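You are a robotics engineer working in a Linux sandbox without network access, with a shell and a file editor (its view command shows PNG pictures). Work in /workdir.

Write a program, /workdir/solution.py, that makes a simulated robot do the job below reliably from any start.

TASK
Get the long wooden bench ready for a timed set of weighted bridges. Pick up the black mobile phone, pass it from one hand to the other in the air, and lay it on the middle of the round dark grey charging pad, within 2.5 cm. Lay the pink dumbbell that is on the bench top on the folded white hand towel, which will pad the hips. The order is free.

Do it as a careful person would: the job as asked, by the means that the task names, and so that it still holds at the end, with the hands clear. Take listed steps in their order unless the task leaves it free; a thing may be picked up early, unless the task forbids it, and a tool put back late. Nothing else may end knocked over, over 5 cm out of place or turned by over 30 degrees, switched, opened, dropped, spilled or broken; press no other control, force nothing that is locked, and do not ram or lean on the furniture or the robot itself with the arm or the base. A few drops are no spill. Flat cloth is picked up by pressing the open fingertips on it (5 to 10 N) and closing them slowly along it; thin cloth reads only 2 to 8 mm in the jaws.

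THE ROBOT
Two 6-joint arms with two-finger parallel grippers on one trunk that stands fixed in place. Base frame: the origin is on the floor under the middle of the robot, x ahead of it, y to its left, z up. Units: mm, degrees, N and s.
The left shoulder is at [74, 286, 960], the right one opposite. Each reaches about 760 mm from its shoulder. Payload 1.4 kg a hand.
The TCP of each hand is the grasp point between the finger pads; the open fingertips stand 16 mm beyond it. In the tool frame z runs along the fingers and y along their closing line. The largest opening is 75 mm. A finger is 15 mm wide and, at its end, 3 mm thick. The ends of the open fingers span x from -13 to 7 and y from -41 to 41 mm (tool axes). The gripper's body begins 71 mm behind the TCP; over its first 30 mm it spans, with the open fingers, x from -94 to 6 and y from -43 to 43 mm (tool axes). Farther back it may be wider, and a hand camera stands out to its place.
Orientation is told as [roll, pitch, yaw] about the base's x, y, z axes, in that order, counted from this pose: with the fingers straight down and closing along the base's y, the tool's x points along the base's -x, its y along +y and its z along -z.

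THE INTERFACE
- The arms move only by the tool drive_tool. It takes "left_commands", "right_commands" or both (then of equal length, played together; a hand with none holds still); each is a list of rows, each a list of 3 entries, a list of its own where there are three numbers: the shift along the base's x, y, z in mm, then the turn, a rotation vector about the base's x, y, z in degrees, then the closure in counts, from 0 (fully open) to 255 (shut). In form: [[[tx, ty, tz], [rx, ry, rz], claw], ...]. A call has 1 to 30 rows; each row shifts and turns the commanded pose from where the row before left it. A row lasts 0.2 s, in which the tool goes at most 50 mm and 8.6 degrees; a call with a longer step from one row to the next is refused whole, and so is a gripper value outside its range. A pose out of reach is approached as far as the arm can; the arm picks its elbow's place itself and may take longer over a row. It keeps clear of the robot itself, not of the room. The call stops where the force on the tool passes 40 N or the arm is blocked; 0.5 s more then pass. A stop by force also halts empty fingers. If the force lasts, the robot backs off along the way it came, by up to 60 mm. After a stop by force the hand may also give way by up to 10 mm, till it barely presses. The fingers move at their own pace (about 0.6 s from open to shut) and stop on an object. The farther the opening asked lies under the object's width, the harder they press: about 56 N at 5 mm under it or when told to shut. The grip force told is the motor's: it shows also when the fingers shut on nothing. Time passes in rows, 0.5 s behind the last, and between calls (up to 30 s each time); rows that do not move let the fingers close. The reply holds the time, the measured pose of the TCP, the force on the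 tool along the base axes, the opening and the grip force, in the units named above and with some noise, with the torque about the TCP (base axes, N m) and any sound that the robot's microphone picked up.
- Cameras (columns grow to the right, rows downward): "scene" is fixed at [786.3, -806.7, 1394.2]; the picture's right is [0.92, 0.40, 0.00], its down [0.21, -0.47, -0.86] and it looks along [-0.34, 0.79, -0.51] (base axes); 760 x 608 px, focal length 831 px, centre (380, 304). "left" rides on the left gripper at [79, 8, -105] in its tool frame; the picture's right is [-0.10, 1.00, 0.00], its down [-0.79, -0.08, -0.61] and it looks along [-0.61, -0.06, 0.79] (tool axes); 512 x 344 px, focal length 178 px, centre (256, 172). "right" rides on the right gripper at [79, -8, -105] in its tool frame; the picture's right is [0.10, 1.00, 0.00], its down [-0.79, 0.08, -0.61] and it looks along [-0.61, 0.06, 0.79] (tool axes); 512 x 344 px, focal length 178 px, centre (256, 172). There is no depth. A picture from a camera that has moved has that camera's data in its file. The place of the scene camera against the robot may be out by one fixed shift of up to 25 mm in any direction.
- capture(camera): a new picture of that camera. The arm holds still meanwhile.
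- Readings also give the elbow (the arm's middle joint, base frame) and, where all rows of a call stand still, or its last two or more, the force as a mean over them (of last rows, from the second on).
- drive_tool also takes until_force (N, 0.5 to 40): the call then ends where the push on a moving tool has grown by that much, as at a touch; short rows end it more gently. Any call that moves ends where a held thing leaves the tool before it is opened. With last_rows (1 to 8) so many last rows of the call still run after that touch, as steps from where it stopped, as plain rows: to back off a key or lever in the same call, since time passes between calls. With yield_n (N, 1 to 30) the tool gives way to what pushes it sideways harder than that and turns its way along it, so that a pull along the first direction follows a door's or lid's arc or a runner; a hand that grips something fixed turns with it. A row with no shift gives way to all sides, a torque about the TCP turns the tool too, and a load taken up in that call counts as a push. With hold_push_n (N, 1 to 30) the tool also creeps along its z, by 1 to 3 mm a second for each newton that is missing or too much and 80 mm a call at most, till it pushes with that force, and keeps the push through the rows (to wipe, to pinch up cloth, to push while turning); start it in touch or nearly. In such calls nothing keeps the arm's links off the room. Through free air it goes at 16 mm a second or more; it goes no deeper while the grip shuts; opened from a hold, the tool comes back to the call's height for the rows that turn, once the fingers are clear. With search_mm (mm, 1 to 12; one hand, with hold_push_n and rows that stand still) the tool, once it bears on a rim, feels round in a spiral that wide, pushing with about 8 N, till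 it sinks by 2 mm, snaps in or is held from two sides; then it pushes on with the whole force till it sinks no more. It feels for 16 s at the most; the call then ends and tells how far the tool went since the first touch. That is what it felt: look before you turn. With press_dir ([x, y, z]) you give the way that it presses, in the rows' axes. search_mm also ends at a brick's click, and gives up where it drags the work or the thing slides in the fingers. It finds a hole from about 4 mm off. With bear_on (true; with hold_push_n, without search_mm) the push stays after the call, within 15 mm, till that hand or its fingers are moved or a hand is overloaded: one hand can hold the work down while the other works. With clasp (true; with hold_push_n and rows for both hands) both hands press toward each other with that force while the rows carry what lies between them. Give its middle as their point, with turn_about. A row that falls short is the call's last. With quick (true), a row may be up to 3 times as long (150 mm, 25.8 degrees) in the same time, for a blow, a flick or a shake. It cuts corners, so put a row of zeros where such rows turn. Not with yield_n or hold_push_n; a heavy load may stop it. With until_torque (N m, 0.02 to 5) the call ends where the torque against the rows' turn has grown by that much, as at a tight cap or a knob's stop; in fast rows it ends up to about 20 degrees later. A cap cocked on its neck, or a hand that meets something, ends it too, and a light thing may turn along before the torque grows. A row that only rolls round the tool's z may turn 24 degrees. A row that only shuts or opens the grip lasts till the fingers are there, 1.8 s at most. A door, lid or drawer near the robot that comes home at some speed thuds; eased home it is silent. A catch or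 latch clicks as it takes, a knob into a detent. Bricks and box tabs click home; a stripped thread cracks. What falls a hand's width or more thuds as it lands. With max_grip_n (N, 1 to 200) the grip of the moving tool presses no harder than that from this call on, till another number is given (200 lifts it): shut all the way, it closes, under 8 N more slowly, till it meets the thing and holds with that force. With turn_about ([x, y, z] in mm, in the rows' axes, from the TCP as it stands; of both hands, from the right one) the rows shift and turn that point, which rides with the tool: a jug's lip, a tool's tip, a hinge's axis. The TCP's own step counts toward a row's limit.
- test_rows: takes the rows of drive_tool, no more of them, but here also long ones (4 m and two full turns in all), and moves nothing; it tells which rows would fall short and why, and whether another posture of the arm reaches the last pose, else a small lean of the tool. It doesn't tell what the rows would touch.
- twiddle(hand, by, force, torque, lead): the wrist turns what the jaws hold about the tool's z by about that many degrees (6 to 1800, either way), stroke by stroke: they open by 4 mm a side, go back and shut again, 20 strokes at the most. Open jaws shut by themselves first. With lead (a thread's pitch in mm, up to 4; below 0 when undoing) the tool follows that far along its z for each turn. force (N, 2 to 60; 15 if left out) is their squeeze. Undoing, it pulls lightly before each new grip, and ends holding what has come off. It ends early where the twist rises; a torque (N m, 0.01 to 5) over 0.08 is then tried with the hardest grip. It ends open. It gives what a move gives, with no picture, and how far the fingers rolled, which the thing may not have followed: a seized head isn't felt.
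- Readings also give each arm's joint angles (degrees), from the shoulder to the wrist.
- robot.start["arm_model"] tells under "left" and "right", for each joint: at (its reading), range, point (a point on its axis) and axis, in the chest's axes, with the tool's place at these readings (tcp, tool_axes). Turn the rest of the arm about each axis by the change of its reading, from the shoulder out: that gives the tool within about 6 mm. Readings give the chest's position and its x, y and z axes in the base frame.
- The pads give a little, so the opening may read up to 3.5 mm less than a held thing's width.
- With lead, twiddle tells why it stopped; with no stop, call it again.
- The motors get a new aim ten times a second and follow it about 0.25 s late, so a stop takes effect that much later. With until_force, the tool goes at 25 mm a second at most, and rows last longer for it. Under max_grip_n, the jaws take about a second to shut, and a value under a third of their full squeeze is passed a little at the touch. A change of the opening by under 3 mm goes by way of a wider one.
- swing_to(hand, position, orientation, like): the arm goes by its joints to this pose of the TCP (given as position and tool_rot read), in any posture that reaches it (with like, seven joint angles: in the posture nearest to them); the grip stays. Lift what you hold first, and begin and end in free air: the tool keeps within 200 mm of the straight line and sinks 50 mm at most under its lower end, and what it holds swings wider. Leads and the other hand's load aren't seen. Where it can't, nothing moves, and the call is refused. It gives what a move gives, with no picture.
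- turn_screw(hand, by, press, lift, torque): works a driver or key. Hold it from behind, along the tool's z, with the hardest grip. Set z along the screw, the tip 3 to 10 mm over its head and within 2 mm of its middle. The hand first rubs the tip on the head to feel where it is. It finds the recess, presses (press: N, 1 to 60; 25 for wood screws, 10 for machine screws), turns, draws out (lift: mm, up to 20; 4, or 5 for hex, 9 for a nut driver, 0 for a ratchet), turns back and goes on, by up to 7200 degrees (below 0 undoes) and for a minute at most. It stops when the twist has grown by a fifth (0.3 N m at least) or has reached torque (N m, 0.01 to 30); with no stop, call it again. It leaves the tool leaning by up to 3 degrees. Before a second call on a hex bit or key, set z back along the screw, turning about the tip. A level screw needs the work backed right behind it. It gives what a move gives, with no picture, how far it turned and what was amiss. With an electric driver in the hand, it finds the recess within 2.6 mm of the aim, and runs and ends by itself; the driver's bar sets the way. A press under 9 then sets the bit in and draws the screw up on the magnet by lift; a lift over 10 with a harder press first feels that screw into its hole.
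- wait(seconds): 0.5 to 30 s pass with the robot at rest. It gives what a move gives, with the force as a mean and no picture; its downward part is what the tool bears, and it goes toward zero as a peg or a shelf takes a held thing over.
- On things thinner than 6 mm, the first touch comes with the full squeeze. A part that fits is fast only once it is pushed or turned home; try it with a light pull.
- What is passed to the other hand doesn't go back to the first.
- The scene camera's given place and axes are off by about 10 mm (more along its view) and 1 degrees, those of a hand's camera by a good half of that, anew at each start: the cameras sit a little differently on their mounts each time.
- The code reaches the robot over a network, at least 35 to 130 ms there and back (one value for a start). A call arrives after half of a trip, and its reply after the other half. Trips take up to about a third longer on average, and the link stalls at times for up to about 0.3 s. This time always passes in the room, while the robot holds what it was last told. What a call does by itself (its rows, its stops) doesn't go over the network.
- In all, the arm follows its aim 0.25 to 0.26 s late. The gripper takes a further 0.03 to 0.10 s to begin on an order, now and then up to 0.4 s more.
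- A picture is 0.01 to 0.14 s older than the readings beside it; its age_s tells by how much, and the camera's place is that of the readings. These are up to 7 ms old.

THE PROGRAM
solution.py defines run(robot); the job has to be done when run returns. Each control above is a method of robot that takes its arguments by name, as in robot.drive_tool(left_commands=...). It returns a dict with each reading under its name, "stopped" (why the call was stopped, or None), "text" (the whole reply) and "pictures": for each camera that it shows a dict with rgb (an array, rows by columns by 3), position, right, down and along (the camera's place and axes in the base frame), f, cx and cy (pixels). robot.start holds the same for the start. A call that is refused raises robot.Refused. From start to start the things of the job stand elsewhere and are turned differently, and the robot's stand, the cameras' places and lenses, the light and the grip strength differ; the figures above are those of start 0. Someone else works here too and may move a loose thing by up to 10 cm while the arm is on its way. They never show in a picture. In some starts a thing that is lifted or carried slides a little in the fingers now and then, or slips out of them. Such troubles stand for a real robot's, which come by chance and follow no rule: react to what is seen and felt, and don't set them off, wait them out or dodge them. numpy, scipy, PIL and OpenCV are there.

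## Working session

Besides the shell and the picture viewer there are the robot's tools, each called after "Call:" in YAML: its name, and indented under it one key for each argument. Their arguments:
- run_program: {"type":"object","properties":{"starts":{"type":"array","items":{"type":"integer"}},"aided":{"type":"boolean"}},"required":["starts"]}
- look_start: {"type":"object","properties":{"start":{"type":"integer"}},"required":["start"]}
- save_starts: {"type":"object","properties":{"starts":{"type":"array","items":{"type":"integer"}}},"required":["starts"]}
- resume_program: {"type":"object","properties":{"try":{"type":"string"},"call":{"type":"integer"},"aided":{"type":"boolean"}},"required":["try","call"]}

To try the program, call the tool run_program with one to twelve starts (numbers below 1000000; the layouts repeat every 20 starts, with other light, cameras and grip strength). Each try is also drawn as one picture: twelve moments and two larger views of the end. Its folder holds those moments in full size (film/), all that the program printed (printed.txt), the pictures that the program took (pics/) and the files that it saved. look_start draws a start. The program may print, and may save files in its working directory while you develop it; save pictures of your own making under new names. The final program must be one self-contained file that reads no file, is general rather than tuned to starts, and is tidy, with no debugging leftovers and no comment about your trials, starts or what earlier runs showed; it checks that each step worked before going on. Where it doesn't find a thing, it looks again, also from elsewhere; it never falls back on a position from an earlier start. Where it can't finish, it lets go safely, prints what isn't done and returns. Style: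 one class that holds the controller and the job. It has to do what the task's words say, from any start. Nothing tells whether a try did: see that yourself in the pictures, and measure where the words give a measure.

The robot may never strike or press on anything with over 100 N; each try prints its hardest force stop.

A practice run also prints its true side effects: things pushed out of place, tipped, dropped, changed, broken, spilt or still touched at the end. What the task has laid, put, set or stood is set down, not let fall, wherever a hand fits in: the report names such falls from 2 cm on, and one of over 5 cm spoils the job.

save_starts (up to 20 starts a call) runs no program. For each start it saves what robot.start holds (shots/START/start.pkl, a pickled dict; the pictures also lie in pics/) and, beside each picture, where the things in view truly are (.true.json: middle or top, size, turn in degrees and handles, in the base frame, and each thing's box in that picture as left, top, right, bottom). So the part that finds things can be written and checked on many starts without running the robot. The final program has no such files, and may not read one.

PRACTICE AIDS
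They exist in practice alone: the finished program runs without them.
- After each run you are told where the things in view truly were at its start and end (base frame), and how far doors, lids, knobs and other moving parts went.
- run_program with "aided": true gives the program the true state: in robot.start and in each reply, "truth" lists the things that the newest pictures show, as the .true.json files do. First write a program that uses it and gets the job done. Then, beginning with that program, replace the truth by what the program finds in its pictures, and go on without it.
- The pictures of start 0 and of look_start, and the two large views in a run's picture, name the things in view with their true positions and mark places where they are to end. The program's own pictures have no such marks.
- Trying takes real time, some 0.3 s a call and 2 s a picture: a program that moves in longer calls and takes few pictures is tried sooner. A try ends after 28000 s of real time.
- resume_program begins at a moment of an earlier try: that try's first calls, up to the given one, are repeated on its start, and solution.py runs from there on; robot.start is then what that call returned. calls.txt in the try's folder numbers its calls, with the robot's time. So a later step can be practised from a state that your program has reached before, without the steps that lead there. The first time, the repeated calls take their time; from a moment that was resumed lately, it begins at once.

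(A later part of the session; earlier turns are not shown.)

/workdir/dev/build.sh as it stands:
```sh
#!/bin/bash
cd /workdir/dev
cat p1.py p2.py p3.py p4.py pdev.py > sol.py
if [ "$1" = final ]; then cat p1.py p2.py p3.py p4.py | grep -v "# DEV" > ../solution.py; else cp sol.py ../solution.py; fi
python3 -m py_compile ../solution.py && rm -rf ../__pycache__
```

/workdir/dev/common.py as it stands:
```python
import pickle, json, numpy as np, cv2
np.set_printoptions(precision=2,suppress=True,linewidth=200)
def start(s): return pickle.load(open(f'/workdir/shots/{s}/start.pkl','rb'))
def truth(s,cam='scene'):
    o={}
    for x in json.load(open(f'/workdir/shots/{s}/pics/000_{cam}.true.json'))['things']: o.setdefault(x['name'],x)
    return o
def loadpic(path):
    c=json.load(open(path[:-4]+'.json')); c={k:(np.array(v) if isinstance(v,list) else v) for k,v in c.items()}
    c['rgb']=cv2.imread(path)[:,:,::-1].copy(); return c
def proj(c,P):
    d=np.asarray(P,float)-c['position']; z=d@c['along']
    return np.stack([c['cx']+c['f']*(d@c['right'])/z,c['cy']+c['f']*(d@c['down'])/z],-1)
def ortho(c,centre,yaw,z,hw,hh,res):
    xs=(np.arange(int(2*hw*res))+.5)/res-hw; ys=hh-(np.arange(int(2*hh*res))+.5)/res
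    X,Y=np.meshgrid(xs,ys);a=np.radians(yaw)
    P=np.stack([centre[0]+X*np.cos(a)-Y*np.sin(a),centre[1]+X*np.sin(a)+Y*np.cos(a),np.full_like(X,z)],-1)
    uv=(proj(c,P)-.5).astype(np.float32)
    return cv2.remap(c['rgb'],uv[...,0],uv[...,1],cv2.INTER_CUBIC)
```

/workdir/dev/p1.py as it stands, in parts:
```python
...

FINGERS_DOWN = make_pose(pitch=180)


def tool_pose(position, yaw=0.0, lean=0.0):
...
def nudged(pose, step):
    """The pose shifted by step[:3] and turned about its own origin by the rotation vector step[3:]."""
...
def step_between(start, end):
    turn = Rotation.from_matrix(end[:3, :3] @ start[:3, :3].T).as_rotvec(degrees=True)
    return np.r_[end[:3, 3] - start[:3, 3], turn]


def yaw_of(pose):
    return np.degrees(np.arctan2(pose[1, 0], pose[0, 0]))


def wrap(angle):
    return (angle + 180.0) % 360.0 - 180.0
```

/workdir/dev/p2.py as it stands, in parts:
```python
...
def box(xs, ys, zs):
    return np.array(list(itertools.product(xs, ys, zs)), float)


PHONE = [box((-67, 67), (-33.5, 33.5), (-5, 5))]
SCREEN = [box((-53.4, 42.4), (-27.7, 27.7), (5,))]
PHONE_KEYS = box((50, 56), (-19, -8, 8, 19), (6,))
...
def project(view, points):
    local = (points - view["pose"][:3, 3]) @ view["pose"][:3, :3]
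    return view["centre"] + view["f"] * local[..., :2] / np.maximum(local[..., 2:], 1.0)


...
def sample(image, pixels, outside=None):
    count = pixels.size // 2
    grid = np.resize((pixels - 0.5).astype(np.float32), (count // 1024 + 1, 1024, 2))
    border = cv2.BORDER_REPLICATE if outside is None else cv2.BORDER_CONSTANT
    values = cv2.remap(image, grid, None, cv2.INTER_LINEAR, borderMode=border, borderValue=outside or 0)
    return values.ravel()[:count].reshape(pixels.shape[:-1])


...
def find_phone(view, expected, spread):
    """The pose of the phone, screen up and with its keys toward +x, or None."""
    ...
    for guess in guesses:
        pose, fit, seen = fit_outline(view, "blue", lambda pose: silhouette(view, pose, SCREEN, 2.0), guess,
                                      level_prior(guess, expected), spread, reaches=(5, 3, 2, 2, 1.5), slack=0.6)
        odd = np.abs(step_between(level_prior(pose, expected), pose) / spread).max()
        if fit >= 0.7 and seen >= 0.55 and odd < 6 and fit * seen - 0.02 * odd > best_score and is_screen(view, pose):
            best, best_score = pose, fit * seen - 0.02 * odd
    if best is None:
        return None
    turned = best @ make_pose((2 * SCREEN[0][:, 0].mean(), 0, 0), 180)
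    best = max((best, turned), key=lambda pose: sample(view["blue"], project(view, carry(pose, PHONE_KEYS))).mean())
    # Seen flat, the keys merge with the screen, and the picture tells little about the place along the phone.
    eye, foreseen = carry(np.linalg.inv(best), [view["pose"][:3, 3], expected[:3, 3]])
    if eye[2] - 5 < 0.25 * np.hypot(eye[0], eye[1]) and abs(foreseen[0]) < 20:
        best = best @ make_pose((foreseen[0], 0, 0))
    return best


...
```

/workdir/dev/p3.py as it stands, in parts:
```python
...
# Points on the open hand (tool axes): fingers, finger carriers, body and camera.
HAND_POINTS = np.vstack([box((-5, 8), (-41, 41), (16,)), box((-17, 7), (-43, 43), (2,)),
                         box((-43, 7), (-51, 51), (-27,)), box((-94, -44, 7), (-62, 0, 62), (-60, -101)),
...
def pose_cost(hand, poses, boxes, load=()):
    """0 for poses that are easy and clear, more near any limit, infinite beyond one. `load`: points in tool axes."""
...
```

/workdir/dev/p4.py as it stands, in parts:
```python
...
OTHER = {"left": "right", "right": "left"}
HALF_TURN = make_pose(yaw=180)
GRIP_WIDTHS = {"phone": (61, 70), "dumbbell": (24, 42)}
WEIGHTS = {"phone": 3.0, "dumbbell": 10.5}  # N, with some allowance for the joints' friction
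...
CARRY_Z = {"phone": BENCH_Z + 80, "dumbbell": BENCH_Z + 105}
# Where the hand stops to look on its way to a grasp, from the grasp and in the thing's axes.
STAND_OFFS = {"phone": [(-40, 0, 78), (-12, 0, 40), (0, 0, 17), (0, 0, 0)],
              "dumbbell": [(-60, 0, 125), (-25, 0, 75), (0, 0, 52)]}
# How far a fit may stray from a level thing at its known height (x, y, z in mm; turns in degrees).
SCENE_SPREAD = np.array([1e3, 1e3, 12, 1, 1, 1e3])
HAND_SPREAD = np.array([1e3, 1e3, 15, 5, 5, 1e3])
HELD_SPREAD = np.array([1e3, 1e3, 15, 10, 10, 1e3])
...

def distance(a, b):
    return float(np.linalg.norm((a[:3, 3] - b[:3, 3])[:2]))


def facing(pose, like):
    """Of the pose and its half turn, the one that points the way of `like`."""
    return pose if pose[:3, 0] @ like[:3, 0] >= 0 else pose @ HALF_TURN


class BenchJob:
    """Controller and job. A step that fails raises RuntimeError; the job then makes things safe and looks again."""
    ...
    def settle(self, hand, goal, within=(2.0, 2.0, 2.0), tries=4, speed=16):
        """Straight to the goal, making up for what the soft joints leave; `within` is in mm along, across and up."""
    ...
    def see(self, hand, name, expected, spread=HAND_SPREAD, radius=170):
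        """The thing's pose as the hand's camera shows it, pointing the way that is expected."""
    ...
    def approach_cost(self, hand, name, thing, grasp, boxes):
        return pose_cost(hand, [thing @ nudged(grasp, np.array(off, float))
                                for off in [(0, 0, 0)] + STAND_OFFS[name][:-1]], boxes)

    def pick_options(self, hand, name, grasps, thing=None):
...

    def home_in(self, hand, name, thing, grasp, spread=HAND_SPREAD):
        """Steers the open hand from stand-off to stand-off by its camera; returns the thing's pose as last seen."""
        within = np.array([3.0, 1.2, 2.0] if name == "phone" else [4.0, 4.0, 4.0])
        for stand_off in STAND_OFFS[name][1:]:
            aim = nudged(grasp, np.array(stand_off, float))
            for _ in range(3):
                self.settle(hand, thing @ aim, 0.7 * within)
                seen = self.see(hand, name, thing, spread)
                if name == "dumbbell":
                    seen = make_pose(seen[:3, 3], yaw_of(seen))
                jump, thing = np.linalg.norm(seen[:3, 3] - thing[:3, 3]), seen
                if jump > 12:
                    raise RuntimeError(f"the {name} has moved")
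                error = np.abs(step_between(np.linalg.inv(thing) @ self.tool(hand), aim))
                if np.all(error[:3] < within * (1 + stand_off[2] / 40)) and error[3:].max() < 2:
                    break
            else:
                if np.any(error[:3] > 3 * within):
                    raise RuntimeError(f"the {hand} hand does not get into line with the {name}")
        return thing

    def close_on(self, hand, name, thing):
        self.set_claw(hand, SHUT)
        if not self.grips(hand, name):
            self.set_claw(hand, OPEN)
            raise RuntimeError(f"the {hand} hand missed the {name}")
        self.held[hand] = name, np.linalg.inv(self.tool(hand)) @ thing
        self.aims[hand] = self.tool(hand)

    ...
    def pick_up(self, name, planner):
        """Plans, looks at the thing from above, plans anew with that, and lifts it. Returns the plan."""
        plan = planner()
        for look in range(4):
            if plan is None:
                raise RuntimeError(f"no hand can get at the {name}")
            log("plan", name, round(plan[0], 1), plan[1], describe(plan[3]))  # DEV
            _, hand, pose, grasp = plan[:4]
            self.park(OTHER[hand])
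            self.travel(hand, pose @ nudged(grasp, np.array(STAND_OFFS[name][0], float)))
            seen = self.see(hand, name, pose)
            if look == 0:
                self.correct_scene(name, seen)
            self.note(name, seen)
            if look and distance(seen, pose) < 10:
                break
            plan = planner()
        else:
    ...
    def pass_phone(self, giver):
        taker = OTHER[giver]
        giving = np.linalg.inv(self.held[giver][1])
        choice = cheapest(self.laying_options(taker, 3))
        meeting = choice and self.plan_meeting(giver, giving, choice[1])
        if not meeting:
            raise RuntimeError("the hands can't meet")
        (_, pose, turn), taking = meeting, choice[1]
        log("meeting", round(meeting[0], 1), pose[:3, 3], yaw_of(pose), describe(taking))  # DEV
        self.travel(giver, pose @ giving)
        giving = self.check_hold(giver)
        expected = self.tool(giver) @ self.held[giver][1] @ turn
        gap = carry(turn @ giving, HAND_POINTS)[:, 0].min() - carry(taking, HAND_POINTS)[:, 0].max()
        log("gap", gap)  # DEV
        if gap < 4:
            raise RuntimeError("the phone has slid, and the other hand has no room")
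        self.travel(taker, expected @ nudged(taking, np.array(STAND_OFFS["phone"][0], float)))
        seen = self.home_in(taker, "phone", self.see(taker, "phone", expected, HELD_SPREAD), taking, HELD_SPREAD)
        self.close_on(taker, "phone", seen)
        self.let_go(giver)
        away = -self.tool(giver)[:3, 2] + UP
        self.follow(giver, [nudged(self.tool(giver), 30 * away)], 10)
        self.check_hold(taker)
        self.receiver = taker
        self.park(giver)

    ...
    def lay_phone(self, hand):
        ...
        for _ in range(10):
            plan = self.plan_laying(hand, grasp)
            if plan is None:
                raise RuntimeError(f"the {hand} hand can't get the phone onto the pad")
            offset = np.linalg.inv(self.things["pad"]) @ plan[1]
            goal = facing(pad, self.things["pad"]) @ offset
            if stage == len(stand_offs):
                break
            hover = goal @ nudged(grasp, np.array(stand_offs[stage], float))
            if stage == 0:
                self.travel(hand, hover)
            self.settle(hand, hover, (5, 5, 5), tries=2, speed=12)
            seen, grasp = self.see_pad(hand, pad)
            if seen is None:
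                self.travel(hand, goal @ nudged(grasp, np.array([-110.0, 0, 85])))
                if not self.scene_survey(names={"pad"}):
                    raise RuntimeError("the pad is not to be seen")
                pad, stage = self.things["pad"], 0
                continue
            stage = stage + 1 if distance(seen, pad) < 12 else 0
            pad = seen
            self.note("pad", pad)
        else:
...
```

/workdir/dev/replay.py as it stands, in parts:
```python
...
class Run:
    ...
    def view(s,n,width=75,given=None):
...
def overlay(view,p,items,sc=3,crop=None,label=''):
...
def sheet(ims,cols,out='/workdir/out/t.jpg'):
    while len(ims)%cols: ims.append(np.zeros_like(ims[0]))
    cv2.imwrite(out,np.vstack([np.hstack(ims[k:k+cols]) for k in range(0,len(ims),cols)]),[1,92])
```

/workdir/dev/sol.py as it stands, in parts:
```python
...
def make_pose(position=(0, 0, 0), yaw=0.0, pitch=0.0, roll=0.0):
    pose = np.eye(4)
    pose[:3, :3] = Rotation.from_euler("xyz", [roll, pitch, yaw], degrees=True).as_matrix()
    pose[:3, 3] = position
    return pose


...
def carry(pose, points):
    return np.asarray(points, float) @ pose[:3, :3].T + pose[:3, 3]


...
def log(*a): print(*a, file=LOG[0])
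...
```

View /workdir/out/t.jpg

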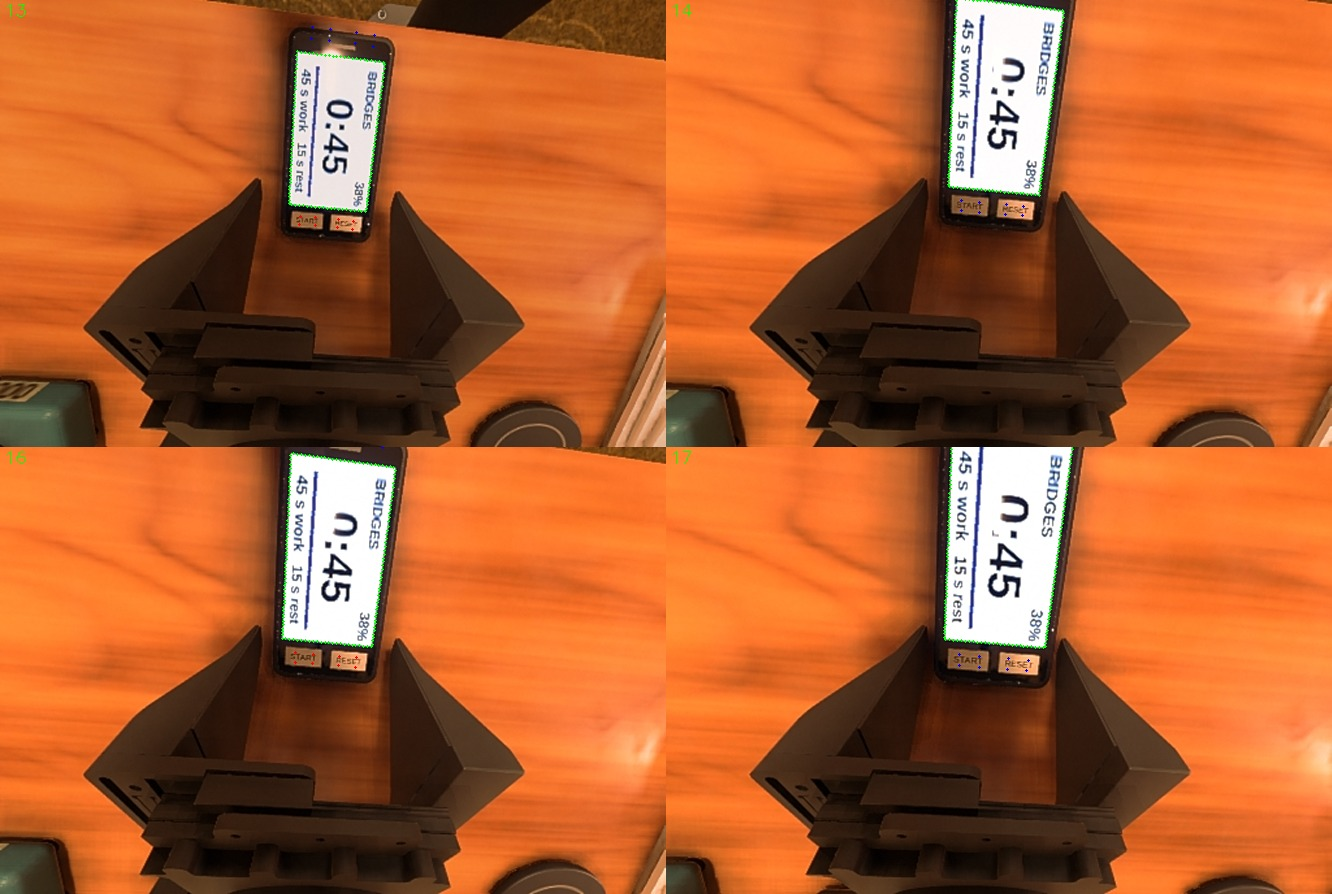

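```bash
cd /workdir/dev; cat > cases.py <<'EOF'
"""All logged hand looks at the phone: (run, index, view, picture, logged pose)."""
from replay import *
def looks(prefixes,name='phone'):
    for pre in prefixes:
        for f in sorted(glob.glob(f'/workdir/runs/{pre}*')):
            R=Run(f);w={'l':75,'r':75}
            for l in open(f+'/log.txt'):
                m=re.match(r'  [\d.]+ ([lr]) .* w ([\d.]+)',l)
                if m: w[m[1]]=float(m[2])
                m=re.match(r'seen #(\d+) ([lr]) '+name+r' \[(.*?)\]',l)
                if m:
                    q=np.array(m[3].split(),float)
                    v,p,tool=R.view(int(m[1]),w[m[2]])
                    yield f.split('/')[-1],int(m[1]),v,p,tool,make_pose(q[:3],q[5],q[4],q[3]),w[m[2]]
EOF
cat > t1.py <<'EOF'
from cases import *
import collections
S=collections.defaultdict(list)
for run,k,v,p,tool,pose,w in looks(['008','009','010']):
    turned=pose@make_pose((2*SCREEN[0][:,0].mean(),0,0),180)
    r=[]
    for q in (pose,turned):
        px=project(v,carry(q,PHONE_KEYS));seen=sample(v['free'],px,outside=0)>.99
        r.append(np.median(-80*sample(v['dark'],px)[seen]) if seen.sum()>3 else np.nan)
    S[run].append(r)
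for run,r in S.items():
    r=np.array(r);print(run,len(r),'keys',np.nanpercentile(r[:,0],[0,10,50]).round(),'plain',np.nanpercentile(r[:,1],[50,90,100]).round(),'unseen',np.isnan(r).sum(0))
EOF
python3 t1.py
```

```text
008_start1 18 keys [119. 130. 177.] plain [156. 194. 244.] unseen [0 0]
008_start2 18 keys [119. 133. 174.] plain [136. 178. 201.] unseen [0 0]
008_start3 23 keys [135. 142. 207.] plain [101. 154. 160.] unseen [0 0]
008_start4 32 keys [117. 136. 175.] plain [153. 184. 202.] unseen [0 0]
009_start10 28 keys [ 94. 109. 168.] plain [ 61. 158. 173.] unseen [0 0]
009_start5 36 keys [148. 167. 219.] plain [ 71. 200. 228.] unseen [0 0]
009_start6 39 keys [169. 183. 197.] plain [70. 78. 93.] unseen [0 0]
009_start7 16 keys [181. 186. 208.] plain [164. 240. 243.] unseen [0 0]
009_start8 22 keys [ 73. 187. 240.] plain [ 89. 177. 227.] unseen [0 4]
009_start9 17 keys [121. 142. 164.] plain [145. 189. 205.] unseen [0 0]
010_start11 26 keys [164. 185. 227.] plain [ 80. 201. 234.] unseen [0 0]
010_start12 24 keys [119. 150. 164.] plain [ 64. 159. 173.] unseen [0 0]
010_start13 73 keys [151. 171. 196.] plain [ 94. 167. 189.] unseen [26  9]
010_start14 19 keys [118. 145. 178.] plain [112. 184. 212.] unseen [0 0]
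010_start6 20 keys [156. 169. 178.] plain [ 52.  98. 105.] unseen [0 0]
```

```bash
cd /workdir/dev; cat > t1.py <<'EOF'
from cases import *
import collections
S=collections.defaultdict(list)
for run,k,v,p,tool,pose,w in looks(['008','009','010']):
    turned=pose@make_pose((2*SCREEN[0][:,0].mean(),0,0),180)
    eye=carry(np.linalg.inv(pose),v['pose'][:3,3]); flat=eye[2]-5<.25*np.hypot(*eye[:2])
    if flat: continue
    r=[]
    for q in (pose,turned):
        px=project(v,carry(q,box((48.5,51,53.5),(-20,-14,-8,8,14,20),(5.5,))));seen=sample(v['free'],px,outside=0)>.99
        r+=[np.mean(sample(v['blue'],px)[seen]) if seen.sum()>6 else np.nan, np.mean(-80*sample(v['dark'],px)[seen]) if seen.sum()>6 else np.nan]
    S[run].append(r)
for run,r in S.items():
    r=np.array(r);print(run,len(r),'blue keys',(100*np.nanpercentile(r[:,0],[0,10,50])).round(),'plain',(100*np.nanpercentile(r[:,2],[50,90,100])).round(),'mindiff',(100*np.nanmin(r[:,0]-r[:,2])).round(),'| red keys',np.nanpercentile(r[:,1],[0,10,50]).round(),'plain',np.nanpercentile(r[:,3],[50,90,100]).round(),np.nanmin(r[:,1]-r[:,3]).round())
EOF
python3 t1.py
```

```text
008_start1 12 blue keys [39. 45. 63.] plain [21. 50. 52.] mindiff -11.0 | red keys [119. 122. 163.] plain [ 72. 150. 156.] -23.0
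008_start2 9 blue keys [41. 44. 52.] plain [14. 40. 42.] mindiff 33.0 | red keys [107. 125. 135.] plain [ 59. 142. 146.] 38.0
008_start3 15 blue keys [33. 41. 78.] plain [28. 45. 48.] mindiff 5.0 | red keys [140. 146. 219.] plain [ 99. 148. 152.] -3.0
008_start4 20 blue keys [37. 48. 86.] plain [26. 37. 39.] mindiff -2.0 | red keys [112. 144. 204.] plain [121. 155. 168.] -29.0
009_start10 20 blue keys [40. 53. 71.] plain [14. 31. 37.] mindiff 3.0 | red keys [ 94. 138. 170.] plain [ 56. 129. 146.] -52.0
009_start5 28 blue keys [33. 51. 75.] plain [25. 34. 36.] mindiff 7.0 | red keys [149. 163. 202.] plain [ 76. 110. 182.] -11.0
009_start6 39 blue keys [50. 56. 61.] plain [22. 60. 69.] mindiff -9.0 | red keys [159. 167. 180.] plain [ 61. 117. 131.] 48.0
009_start7 10 blue keys [74. 74. 96.] plain [25. 58. 71.] mindiff 39.0 | red keys [182. 186. 200.] plain [ 81. 200. 230.] -14.0
009_start8 16 blue keys [ 82.  94. 107.] plain [27. 62. 84.] mindiff 24.0 | red keys [190. 205. 228.] plain [ 69. 124. 216.] -26.0
009_start9 11 blue keys [48. 48. 63.] plain [18. 39. 42.] mindiff 5.0 | red keys [123. 126. 155.] plain [ 69. 164. 176.] -50.0
010_start11 20 blue keys [63. 65. 84.] plain [23. 30. 40.] mindiff 36.0 | red keys [199. 206. 234.] plain [ 83. 106. 175.] 55.0
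010_start12 17 blue keys [49. 53. 69.] plain [15. 28. 35.] mindiff 14.0 | red keys [116. 144. 183.] plain [ 60. 147. 158.] -41.0
010_start13 73 blue keys [40. 47. 55.] plain [39. 46. 52.] mindiff 8.0 | red keys [148. 167. 195.] plain [108. 163. 179.] 86.0
010_start14 12 blue keys [59. 66. 74.] plain [21. 40. 42.] mindiff 23.0 | red keys [156. 172. 180.] plain [ 68. 122. 135.] 47.0
010_start6 14 blue keys [50. 52. 60.] plain [18. 26. 67.] mindiff -7.0 | red keys [153. 157. 175.] plain [ 53.  74. 127.] 48.0
```

```bash
cd /workdir/dev; cat > t1.py <<'EOF'
from cases import *
import collections,pickle
S=collections.defaultdict(list)
A=box((49.5,52),(-20,-14,-8,8,14,20),(5.5,));B=box((62.5,64.5),(-20,-14,-8,8,14,20),(5,))
def stat(v,q,ch):
    a,b=project(v,carry(q,A)),project(v,carry(q,B))
    seen=(sample(v['free'],a,outside=0)>.99)&(sample(v['free'],b,outside=0)>.99)
    img=np.log(12-80*v['dark']) if ch=='r' else np.log(12+150*v['blue'])
    return np.mean((sample(img,a)-sample(img,b))*seen)
for run,k,v,p,tool,pose,w in looks(['008','009','010']):
    turned=pose@make_pose((2*SCREEN[0][:,0].mean(),0,0),180)
    eye=carry(np.linalg.inv(pose),v['pose'][:3,3]); flat=eye[2]-5<.25*np.hypot(*eye[:2])
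    if flat: continue
    S[run].append([stat(v,q,c) for c in 'rb' for q in (pose,turned)]+[k])
for run,r in S.items():
    r=np.array(r);r[:,:4]*=100;d=r[:,0]-r[:,1];e=r[:,2]-r[:,3]
    print(run,len(r),'red keys',np.percentile(r[:,0],[0,10,50]).round(),'plain',np.percentile(r[:,1],[50,90,100]).round(),'diff',np.sort(d)[:3].round(),r[np.argsort(d)[:3],4],'| blue diff',np.sort(e)[:3].round())
EOF
python3 t1.py
```

```text
008_start1 12 red keys [-3. 10. 34.] plain [ 96. 140. 156.] diff [-145. -119. -109.] [12. 11. 13.] | blue diff [-77. -74. -70.]
008_start2 9 red keys [-16. -14.  24.] plain [ 89. 128. 143.] diff [-157. -140. -120.] [12. 11. 13.] | blue diff [-79. -66. -43.]
008_start3 15 red keys [-6. -4. 34.] plain [121. 147. 157.] diff [-163. -157. -136.] [18. 17. 16.] | blue diff [-133. -124.  -88.]
008_start4 20 red keys [ 6. 20. 72.] plain [-11. 143. 153.] diff [-135. -131. -111.] [13. 14. 12.] | blue diff [-53. -43. -35.]
009_start10 20 red keys [-16. -10.   4.] plain [125. 156. 162.] diff [-173. -163. -152.] [24. 23. 16.] | blue diff [-99. -94. -86.]
009_start5 28 red keys [-14.  -7.   2.] plain [103. 149. 158.] diff [-159. -154. -153.] [27. 37. 36.] | blue diff [-111. -101. -101.]
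009_start6 39 red keys [140. 150. 159.] plain [-7. 23. 29.] diff [138. 146. 146.] [27. 66. 38.] | blue diff [ 99. 113. 114.]
009_start7 10 red keys [-6. -2.  7.] plain [111. 134. 147.] diff [-149. -126. -124.] [12. 11.  9.] | blue diff [-86. -69. -65.]
009_start8 16 red keys [-30.  21. 138.] plain [ 0. 15. 71.] diff [-100.   30.   72.] [10. 22. 24.] | blue diff [-21.  30.  31.]
009_start9 11 red keys [-35. -16.  10.] plain [116. 144. 153.] diff [-169. -146. -129.] [12. 11. 10.] | blue diff [-97. -88. -83.]
010_start11 20 red keys [ 6. 10. 31.] plain [119. 142. 150.] diff [-137. -135. -126.] [14. 21. 29.] | blue diff [-62. -50. -49.]
010_start12 17 red keys [11. 13. 40.] plain [126. 142. 148.] diff [-135. -129. -124.] [14. 23. 22.] | blue diff [-57. -53. -41.]
010_start13 73 red keys [  0.   0. 135.] plain [  0. 160. 165.] diff [-165. -163. -162.] [66. 87. 57.] | blue diff [-137. -133. -133.]
010_start14 12 red keys [13. 15. 34.] plain [104. 139. 147.] diff [-130. -126. -108.] [15. 14. 12.] | blue diff [-67. -51. -50.]
010_start6 14 red keys [  7.  10. 145.] plain [ 0.  8. 13.] diff [ 9. 29. 30.] [19. 22. 23.] | blue diff [20. 21. 21.]
```

```bash
cd /workdir/dev; cat > t1.py <<'EOF'
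from cases import *
ims=[]
for run,k,v,p,tool,pose,w in looks(['010_start14','009_start10']):
    if (run[-2:],k) in [('14',9),('14',12),('14',14),('14',19),('10',16),('10',23)]:
        turned=pose@make_pose((2*SCREEN[0][:,0].mean(),0,0),180)
        ims.append(overlay(v,p,[(pose,SCREEN,(0,255,0)),(pose,PHONE_KEYS,(0,0,255)),(turned,PHONE_KEYS,(255,0,0)),(pose,PHONE,(0,255,255))],3,(440,400),run+' '+str(k)))
sheet(ims,3)
EOF
python3 t1.py
```

```text
(no output)
```

View /workdir/out/t.jpg

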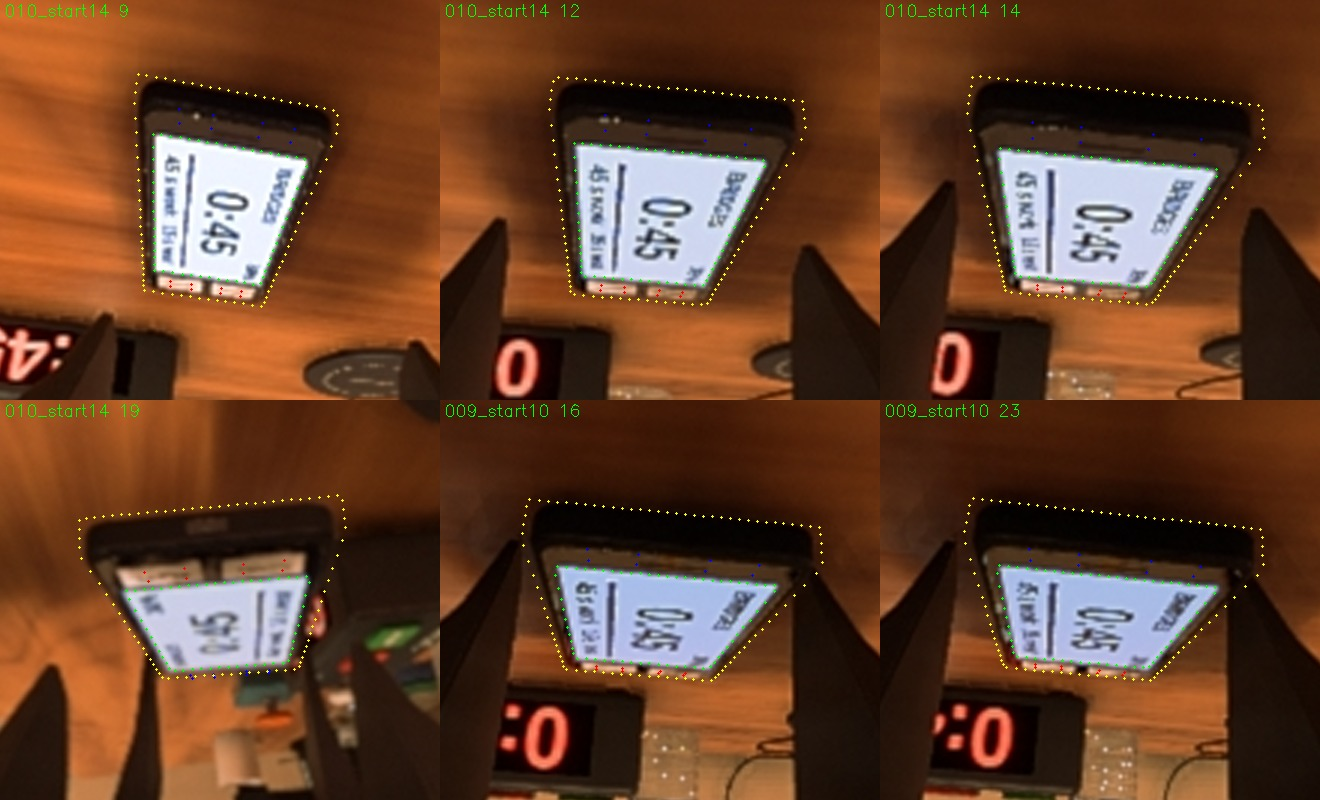

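```bash
cd /workdir/dev; python3 - <<'EOF'
def sub(f,a,b):
    p=open(f).read(); assert p.count(a)==1,(f,a,p.count(a)); open(f,'w').write(p.replace(a,b))
helpers='''def distance(a, b):
    return float(np.linalg.norm((a[:3, 3] - b[:3, 3])[:2]))


def facing(pose, like):
    """Of the pose and its half turn, the one that points the way of `like`."""
    return pose if pose[:3, 0] @ like[:3, 0] >= 0 else pose @ HALF_TURN


'''
sub('p4.py',helpers,'')
sub('p4.py','HALF_TURN = make_pose(yaw=180)\n','')
sub('p1.py','FINGERS_DOWN = make_pose(pitch=180)\n','FINGERS_DOWN = make_pose(pitch=180)\nHALF_TURN = make_pose(yaw=180)\n')
sub('p1.py','def yaw_of(pose):',helpers+'def yaw_of(pose):')
sub('p2.py','''    turned = best @ make_pose((2 * SCREEN[0][:, 0].mean(), 0, 0), 180)
    best = max((best, turned), key=lambda pose: sample(view["blue"], project(view, carry(pose, PHONE_KEYS))).mean())
''','''
    def shows_keys(pose):
        """The keys are brighter than the plain end; in doubt, the phone's middle is where it is expected."""
        pixels = project(view, carry(pose, PHONE_KEYS))
        brightness = np.where(sample(view["free"], pixels, outside=0) > 0.99, sample(view["blue"], pixels), 0.4)
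        return brightness.mean() - 0.02 * min(distance(pose, expected), 11)

    best = max(best, best @ make_pose((2 * SCREEN[0][:, 0].mean(), 0, 0), 180), key=shows_keys)
''')
sub('p3.py','box((-5, 8), (-41, 41), (16,))','box((-10, 8), (-41, 41), (16,))')
p=open('p4.py').read()
a=p.index('    def home_in(');b=p.index('    def close_on(')
p=p[:a]+'''    def home_in(self, hand, name, thing, grasp, spread=HAND_SPREAD):
        """Steers the open hand from stand-off to stand-off by its camera; returns the thing's pose as last seen."""
        stages, stage, misses = STAND_OFFS[name][1:], 0, 0
        while stage < len(stages):
            stand_off, within = np.array(stages[stage], float)
            aim = nudged(grasp, stand_off)
            self.settle(hand, thing @ aim, 0.5 * within, tries=3)
            seen = self.see(hand, name, thing, spread)
            if name == "dumbbell":
                seen = make_pose(seen[:3, 3], yaw_of(seen))
            jump, thing = np.linalg.norm(seen[:3, 3] - thing[:3, 3]), seen
            if jump > 12:
                raise RuntimeError(f"the {name} has moved")
            error = np.abs(step_between(np.linalg.inv(thing) @ self.tool(hand), aim))
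            if np.all(np.r_[error[:3] / within, error[3:] / 2.5] < 1 + 0.08 * misses):
                stage += 1
                continue
            misses += 1
            if misses > 7:
                raise RuntimeError(f"the {hand} hand does not get into line with the {name}")
            if not stand_off.any():  # the fingertips may be in touch, so they are lined up higher
                stage -= 1
        return thing

'''+p[b:]
open('p4.py','w').write(p)
sub('p4.py','''# Where the hand stops to look on its way to a grasp, from the grasp and in the thing's axes.
STAND_OFFS = {"phone": [(-40, 0, 78), (-12, 0, 40), (0, 0, 17), (0, 0, 0)],
              "dumbbell": [(-60, 0, 125), (-25, 0, 75), (0, 0, 52)]}
''','''# Where the hand stops to look on its way to a grasp (from the grasp, in the thing's axes), and within what it must be.
STAND_OFFS = {"phone": [((-40, 0, 78), (20, 20, 20)), ((-12, 0, 40), (8, 4, 6)), ((0, 0, 17), (5, 1.8, 4)),
                        ((0, 0, 0), (7, 2.8, 3))],
              "dumbbell": [((-60, 0, 125), (20, 20, 20)), ((-25, 0, 75), (10, 10, 10)), ((0, 0, 52), (7, 7, 7))]}
''')
sub('p4.py','''        return pose_cost(hand, [thing @ nudged(grasp, np.array(off, float))
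                                for off in [(0, 0, 0)] + STAND_OFFS[name][:-1]], boxes)
''','''        return pose_cost(hand, [thing @ grasp] + [thing @ nudged(grasp, off) for off, _ in STAND_OFFS[name][:3]], boxes)
''')
sub('p4.py','nudged(grasp, np.array(STAND_OFFS[name][0], float))','nudged(grasp, STAND_OFFS[name][0][0])')
sub('p4.py','nudged(taking, np.array(STAND_OFFS["phone"][0], float))','nudged(taking, STAND_OFFS["phone"][0][0])')
sub('p4.py','nudged(grasp, np.array(stand_offs[stage], float))','nudged(grasp, stand_offs[stage])')
sub('p4.py','nudged(grasp, np.array([-110.0, 0, 85]))','nudged(grasp, (-110, 0, 85))')
EOF
./build.sh; cat > t1.py <<'EOF'
from cases import *
prev=None
for run,k,v,p,tool,pose,w in looks(['008','009','010']):
    exp=nudged(pose,np.r_[np.random.randn(3)*1.5,np.random.randn(3)*.7])
    if run=='010_start13' and abs(yaw_of(pose))>90: exp=exp@make_pose((-11,0,0),180)
    q=find_phone(v,exp,HAND_SPREAD if w>70 else HELD_SPREAD)
    if q is None: print(run,k,'none');continue
    d=step_between(exp,facing(q,exp))
    if np.linalg.norm(d[:3])>7 or np.abs(d[3:]).max()>4: print(run,k,d.round(1),round(wrap(yaw_of(q)-yaw_of(exp))))
EOF
python3 t1.py
```

```text
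008_start1 8 [ 5.9  3.9 -0.5 -1.1 -0.6 -0.4] 0
008_start1 13 [ 8.3  3.2 -2.3 -0.3 -1.1 -0.5] 0
008_start2 9 [ 6.1 -0.1 -3.5 -0.9 -0.9 -1. ] -1
008_start3 12 [ 6.2 -1.9 -3.5 -0.8 -1.5  0.3] 0
008_start3 20 [-0.5 -7.5 -1.8  0.7  0.2 -1. ] -1
008_start3 21 [ 0.2  7.4 -5.2  1.   0.  -0.1] 0
009_start5 12 [-2.6  0.6  1.1 -0.7 -7.   0.1] 0
009_start6 18 [ 0.1  1.3  0.5  0.6 -4.1 -0.3] 0
009_start6 19 [-1.3  0.5  0.5  0.2 -6.6  0.8] 1
009_start6 21 [-4.8  2.3  1.6 -2.6 -5.1  0. ] 0
009_start6 22 [ 0.4  0.2  0.  -2.7  4.2  1.2] 1
009_start6 24 [-2.  -0.8 -2.7 -1.5 -5.3 -0.7] -1
009_start6 25 [ 0.6 -0.2  2.4 -0.2 -6.8  0.3] 0
009_start6 27 [-1.6  0.6  1.9  0.4 -4.2 -0.5] 0
009_start6 28 [-0.4 -1.7 -0.3 -2.4  4.7  0.3] 0
009_start6 30 [ 0.7 -3.5  1.  -0.7 -6.2 -0.5] -1
009_start6 31 [ 1.3  1.6 -0.8 -0.6 -6.4  0.4] 0
009_start6 35 [-2.3 -0.4  0.7 -1.1 -5.6  0.4] 0
009_start6 36 [-0.6 -0.2 -0.1 -1.2 -5.7 -0.2] 0
009_start6 37 [-0.1  0.5  1.1 -0.9  4.3 -1.3] -1
009_start6 38 [-1.8  1.5  2.8 -1.4 -6.1  0.7] 1
009_start6 39 [-0.2 -1.7  0.7 -1.3  4.4  1. ] 1
009_start6 41 [-1.3 -3.2 -0.2 -0.5 -6.6 -1.4] -1
009_start6 42 [-2.5  0.1  0.6 -0.9 -6.  -0.1] 0
009_start6 43 [ 2.   0.2  0.9 -0.7  4.6  0.6] 1
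009_start6 44 [ 0.5 -1.7  0.9 -2.1 -5.  -0.9] -1
009_start6 45 [-0.1 -0.3  1.5 -0.7  4.9  0.8] 1
009_start6 47 [-0.6  0.9  0.1 -1.6 -5.5 -1.6] -2
009_start6 48 [ 1.3  0.3  0.7 -1.  -7.3  0.1] 0
009_start6 49 [ 1.8  2.6  3.3 -0.7  4.   0.9] 1
009_start6 52 [-3.9 -1.9  2.7 -1.5 -5.3  0.1] 0
009_start6 53 [-3.1 -1.1  1.8 -1.3 -6.3 -0.1] 0
009_start6 57 [-2.  -0.8  0.8 -1.5 -6.3  0.1] 0
009_start6 58 [ 0.7 -1.9  3.2 -1.4 -6.   0.5] 0
009_start6 59 [ 1.1 -1.8 -0.4 -0.1  4.1  0.6] 1
009_start6 60 [ 1.   0.3  3.6 -0.6 -4.4  0.4] 0
009_start6 63 [-0.1 -0.1  0.8 -0.4 -5.8  0.3] 0
009_start6 64 [ 0.6  0.7  2.8 -2.4 -6.1  0.3] 0
009_start6 66 [-1.3 -0.7  5.  -1.7 -4.3 -0.6] -1
009_start6 67 [ 1.1  2.1  0.1 -1.1  4.1  1.2] 1
009_start8 9 [ 2.  -1.1 -0.4 -2.8 -4.1 -0.1] 0
009_start8 10 [ 1.1  1.3  3.1  6.1 -1.  -0.6] 0
009_start8 12 [ 1.9 -0.4  1.2 -4.3 -2.3  1.5] 1
```

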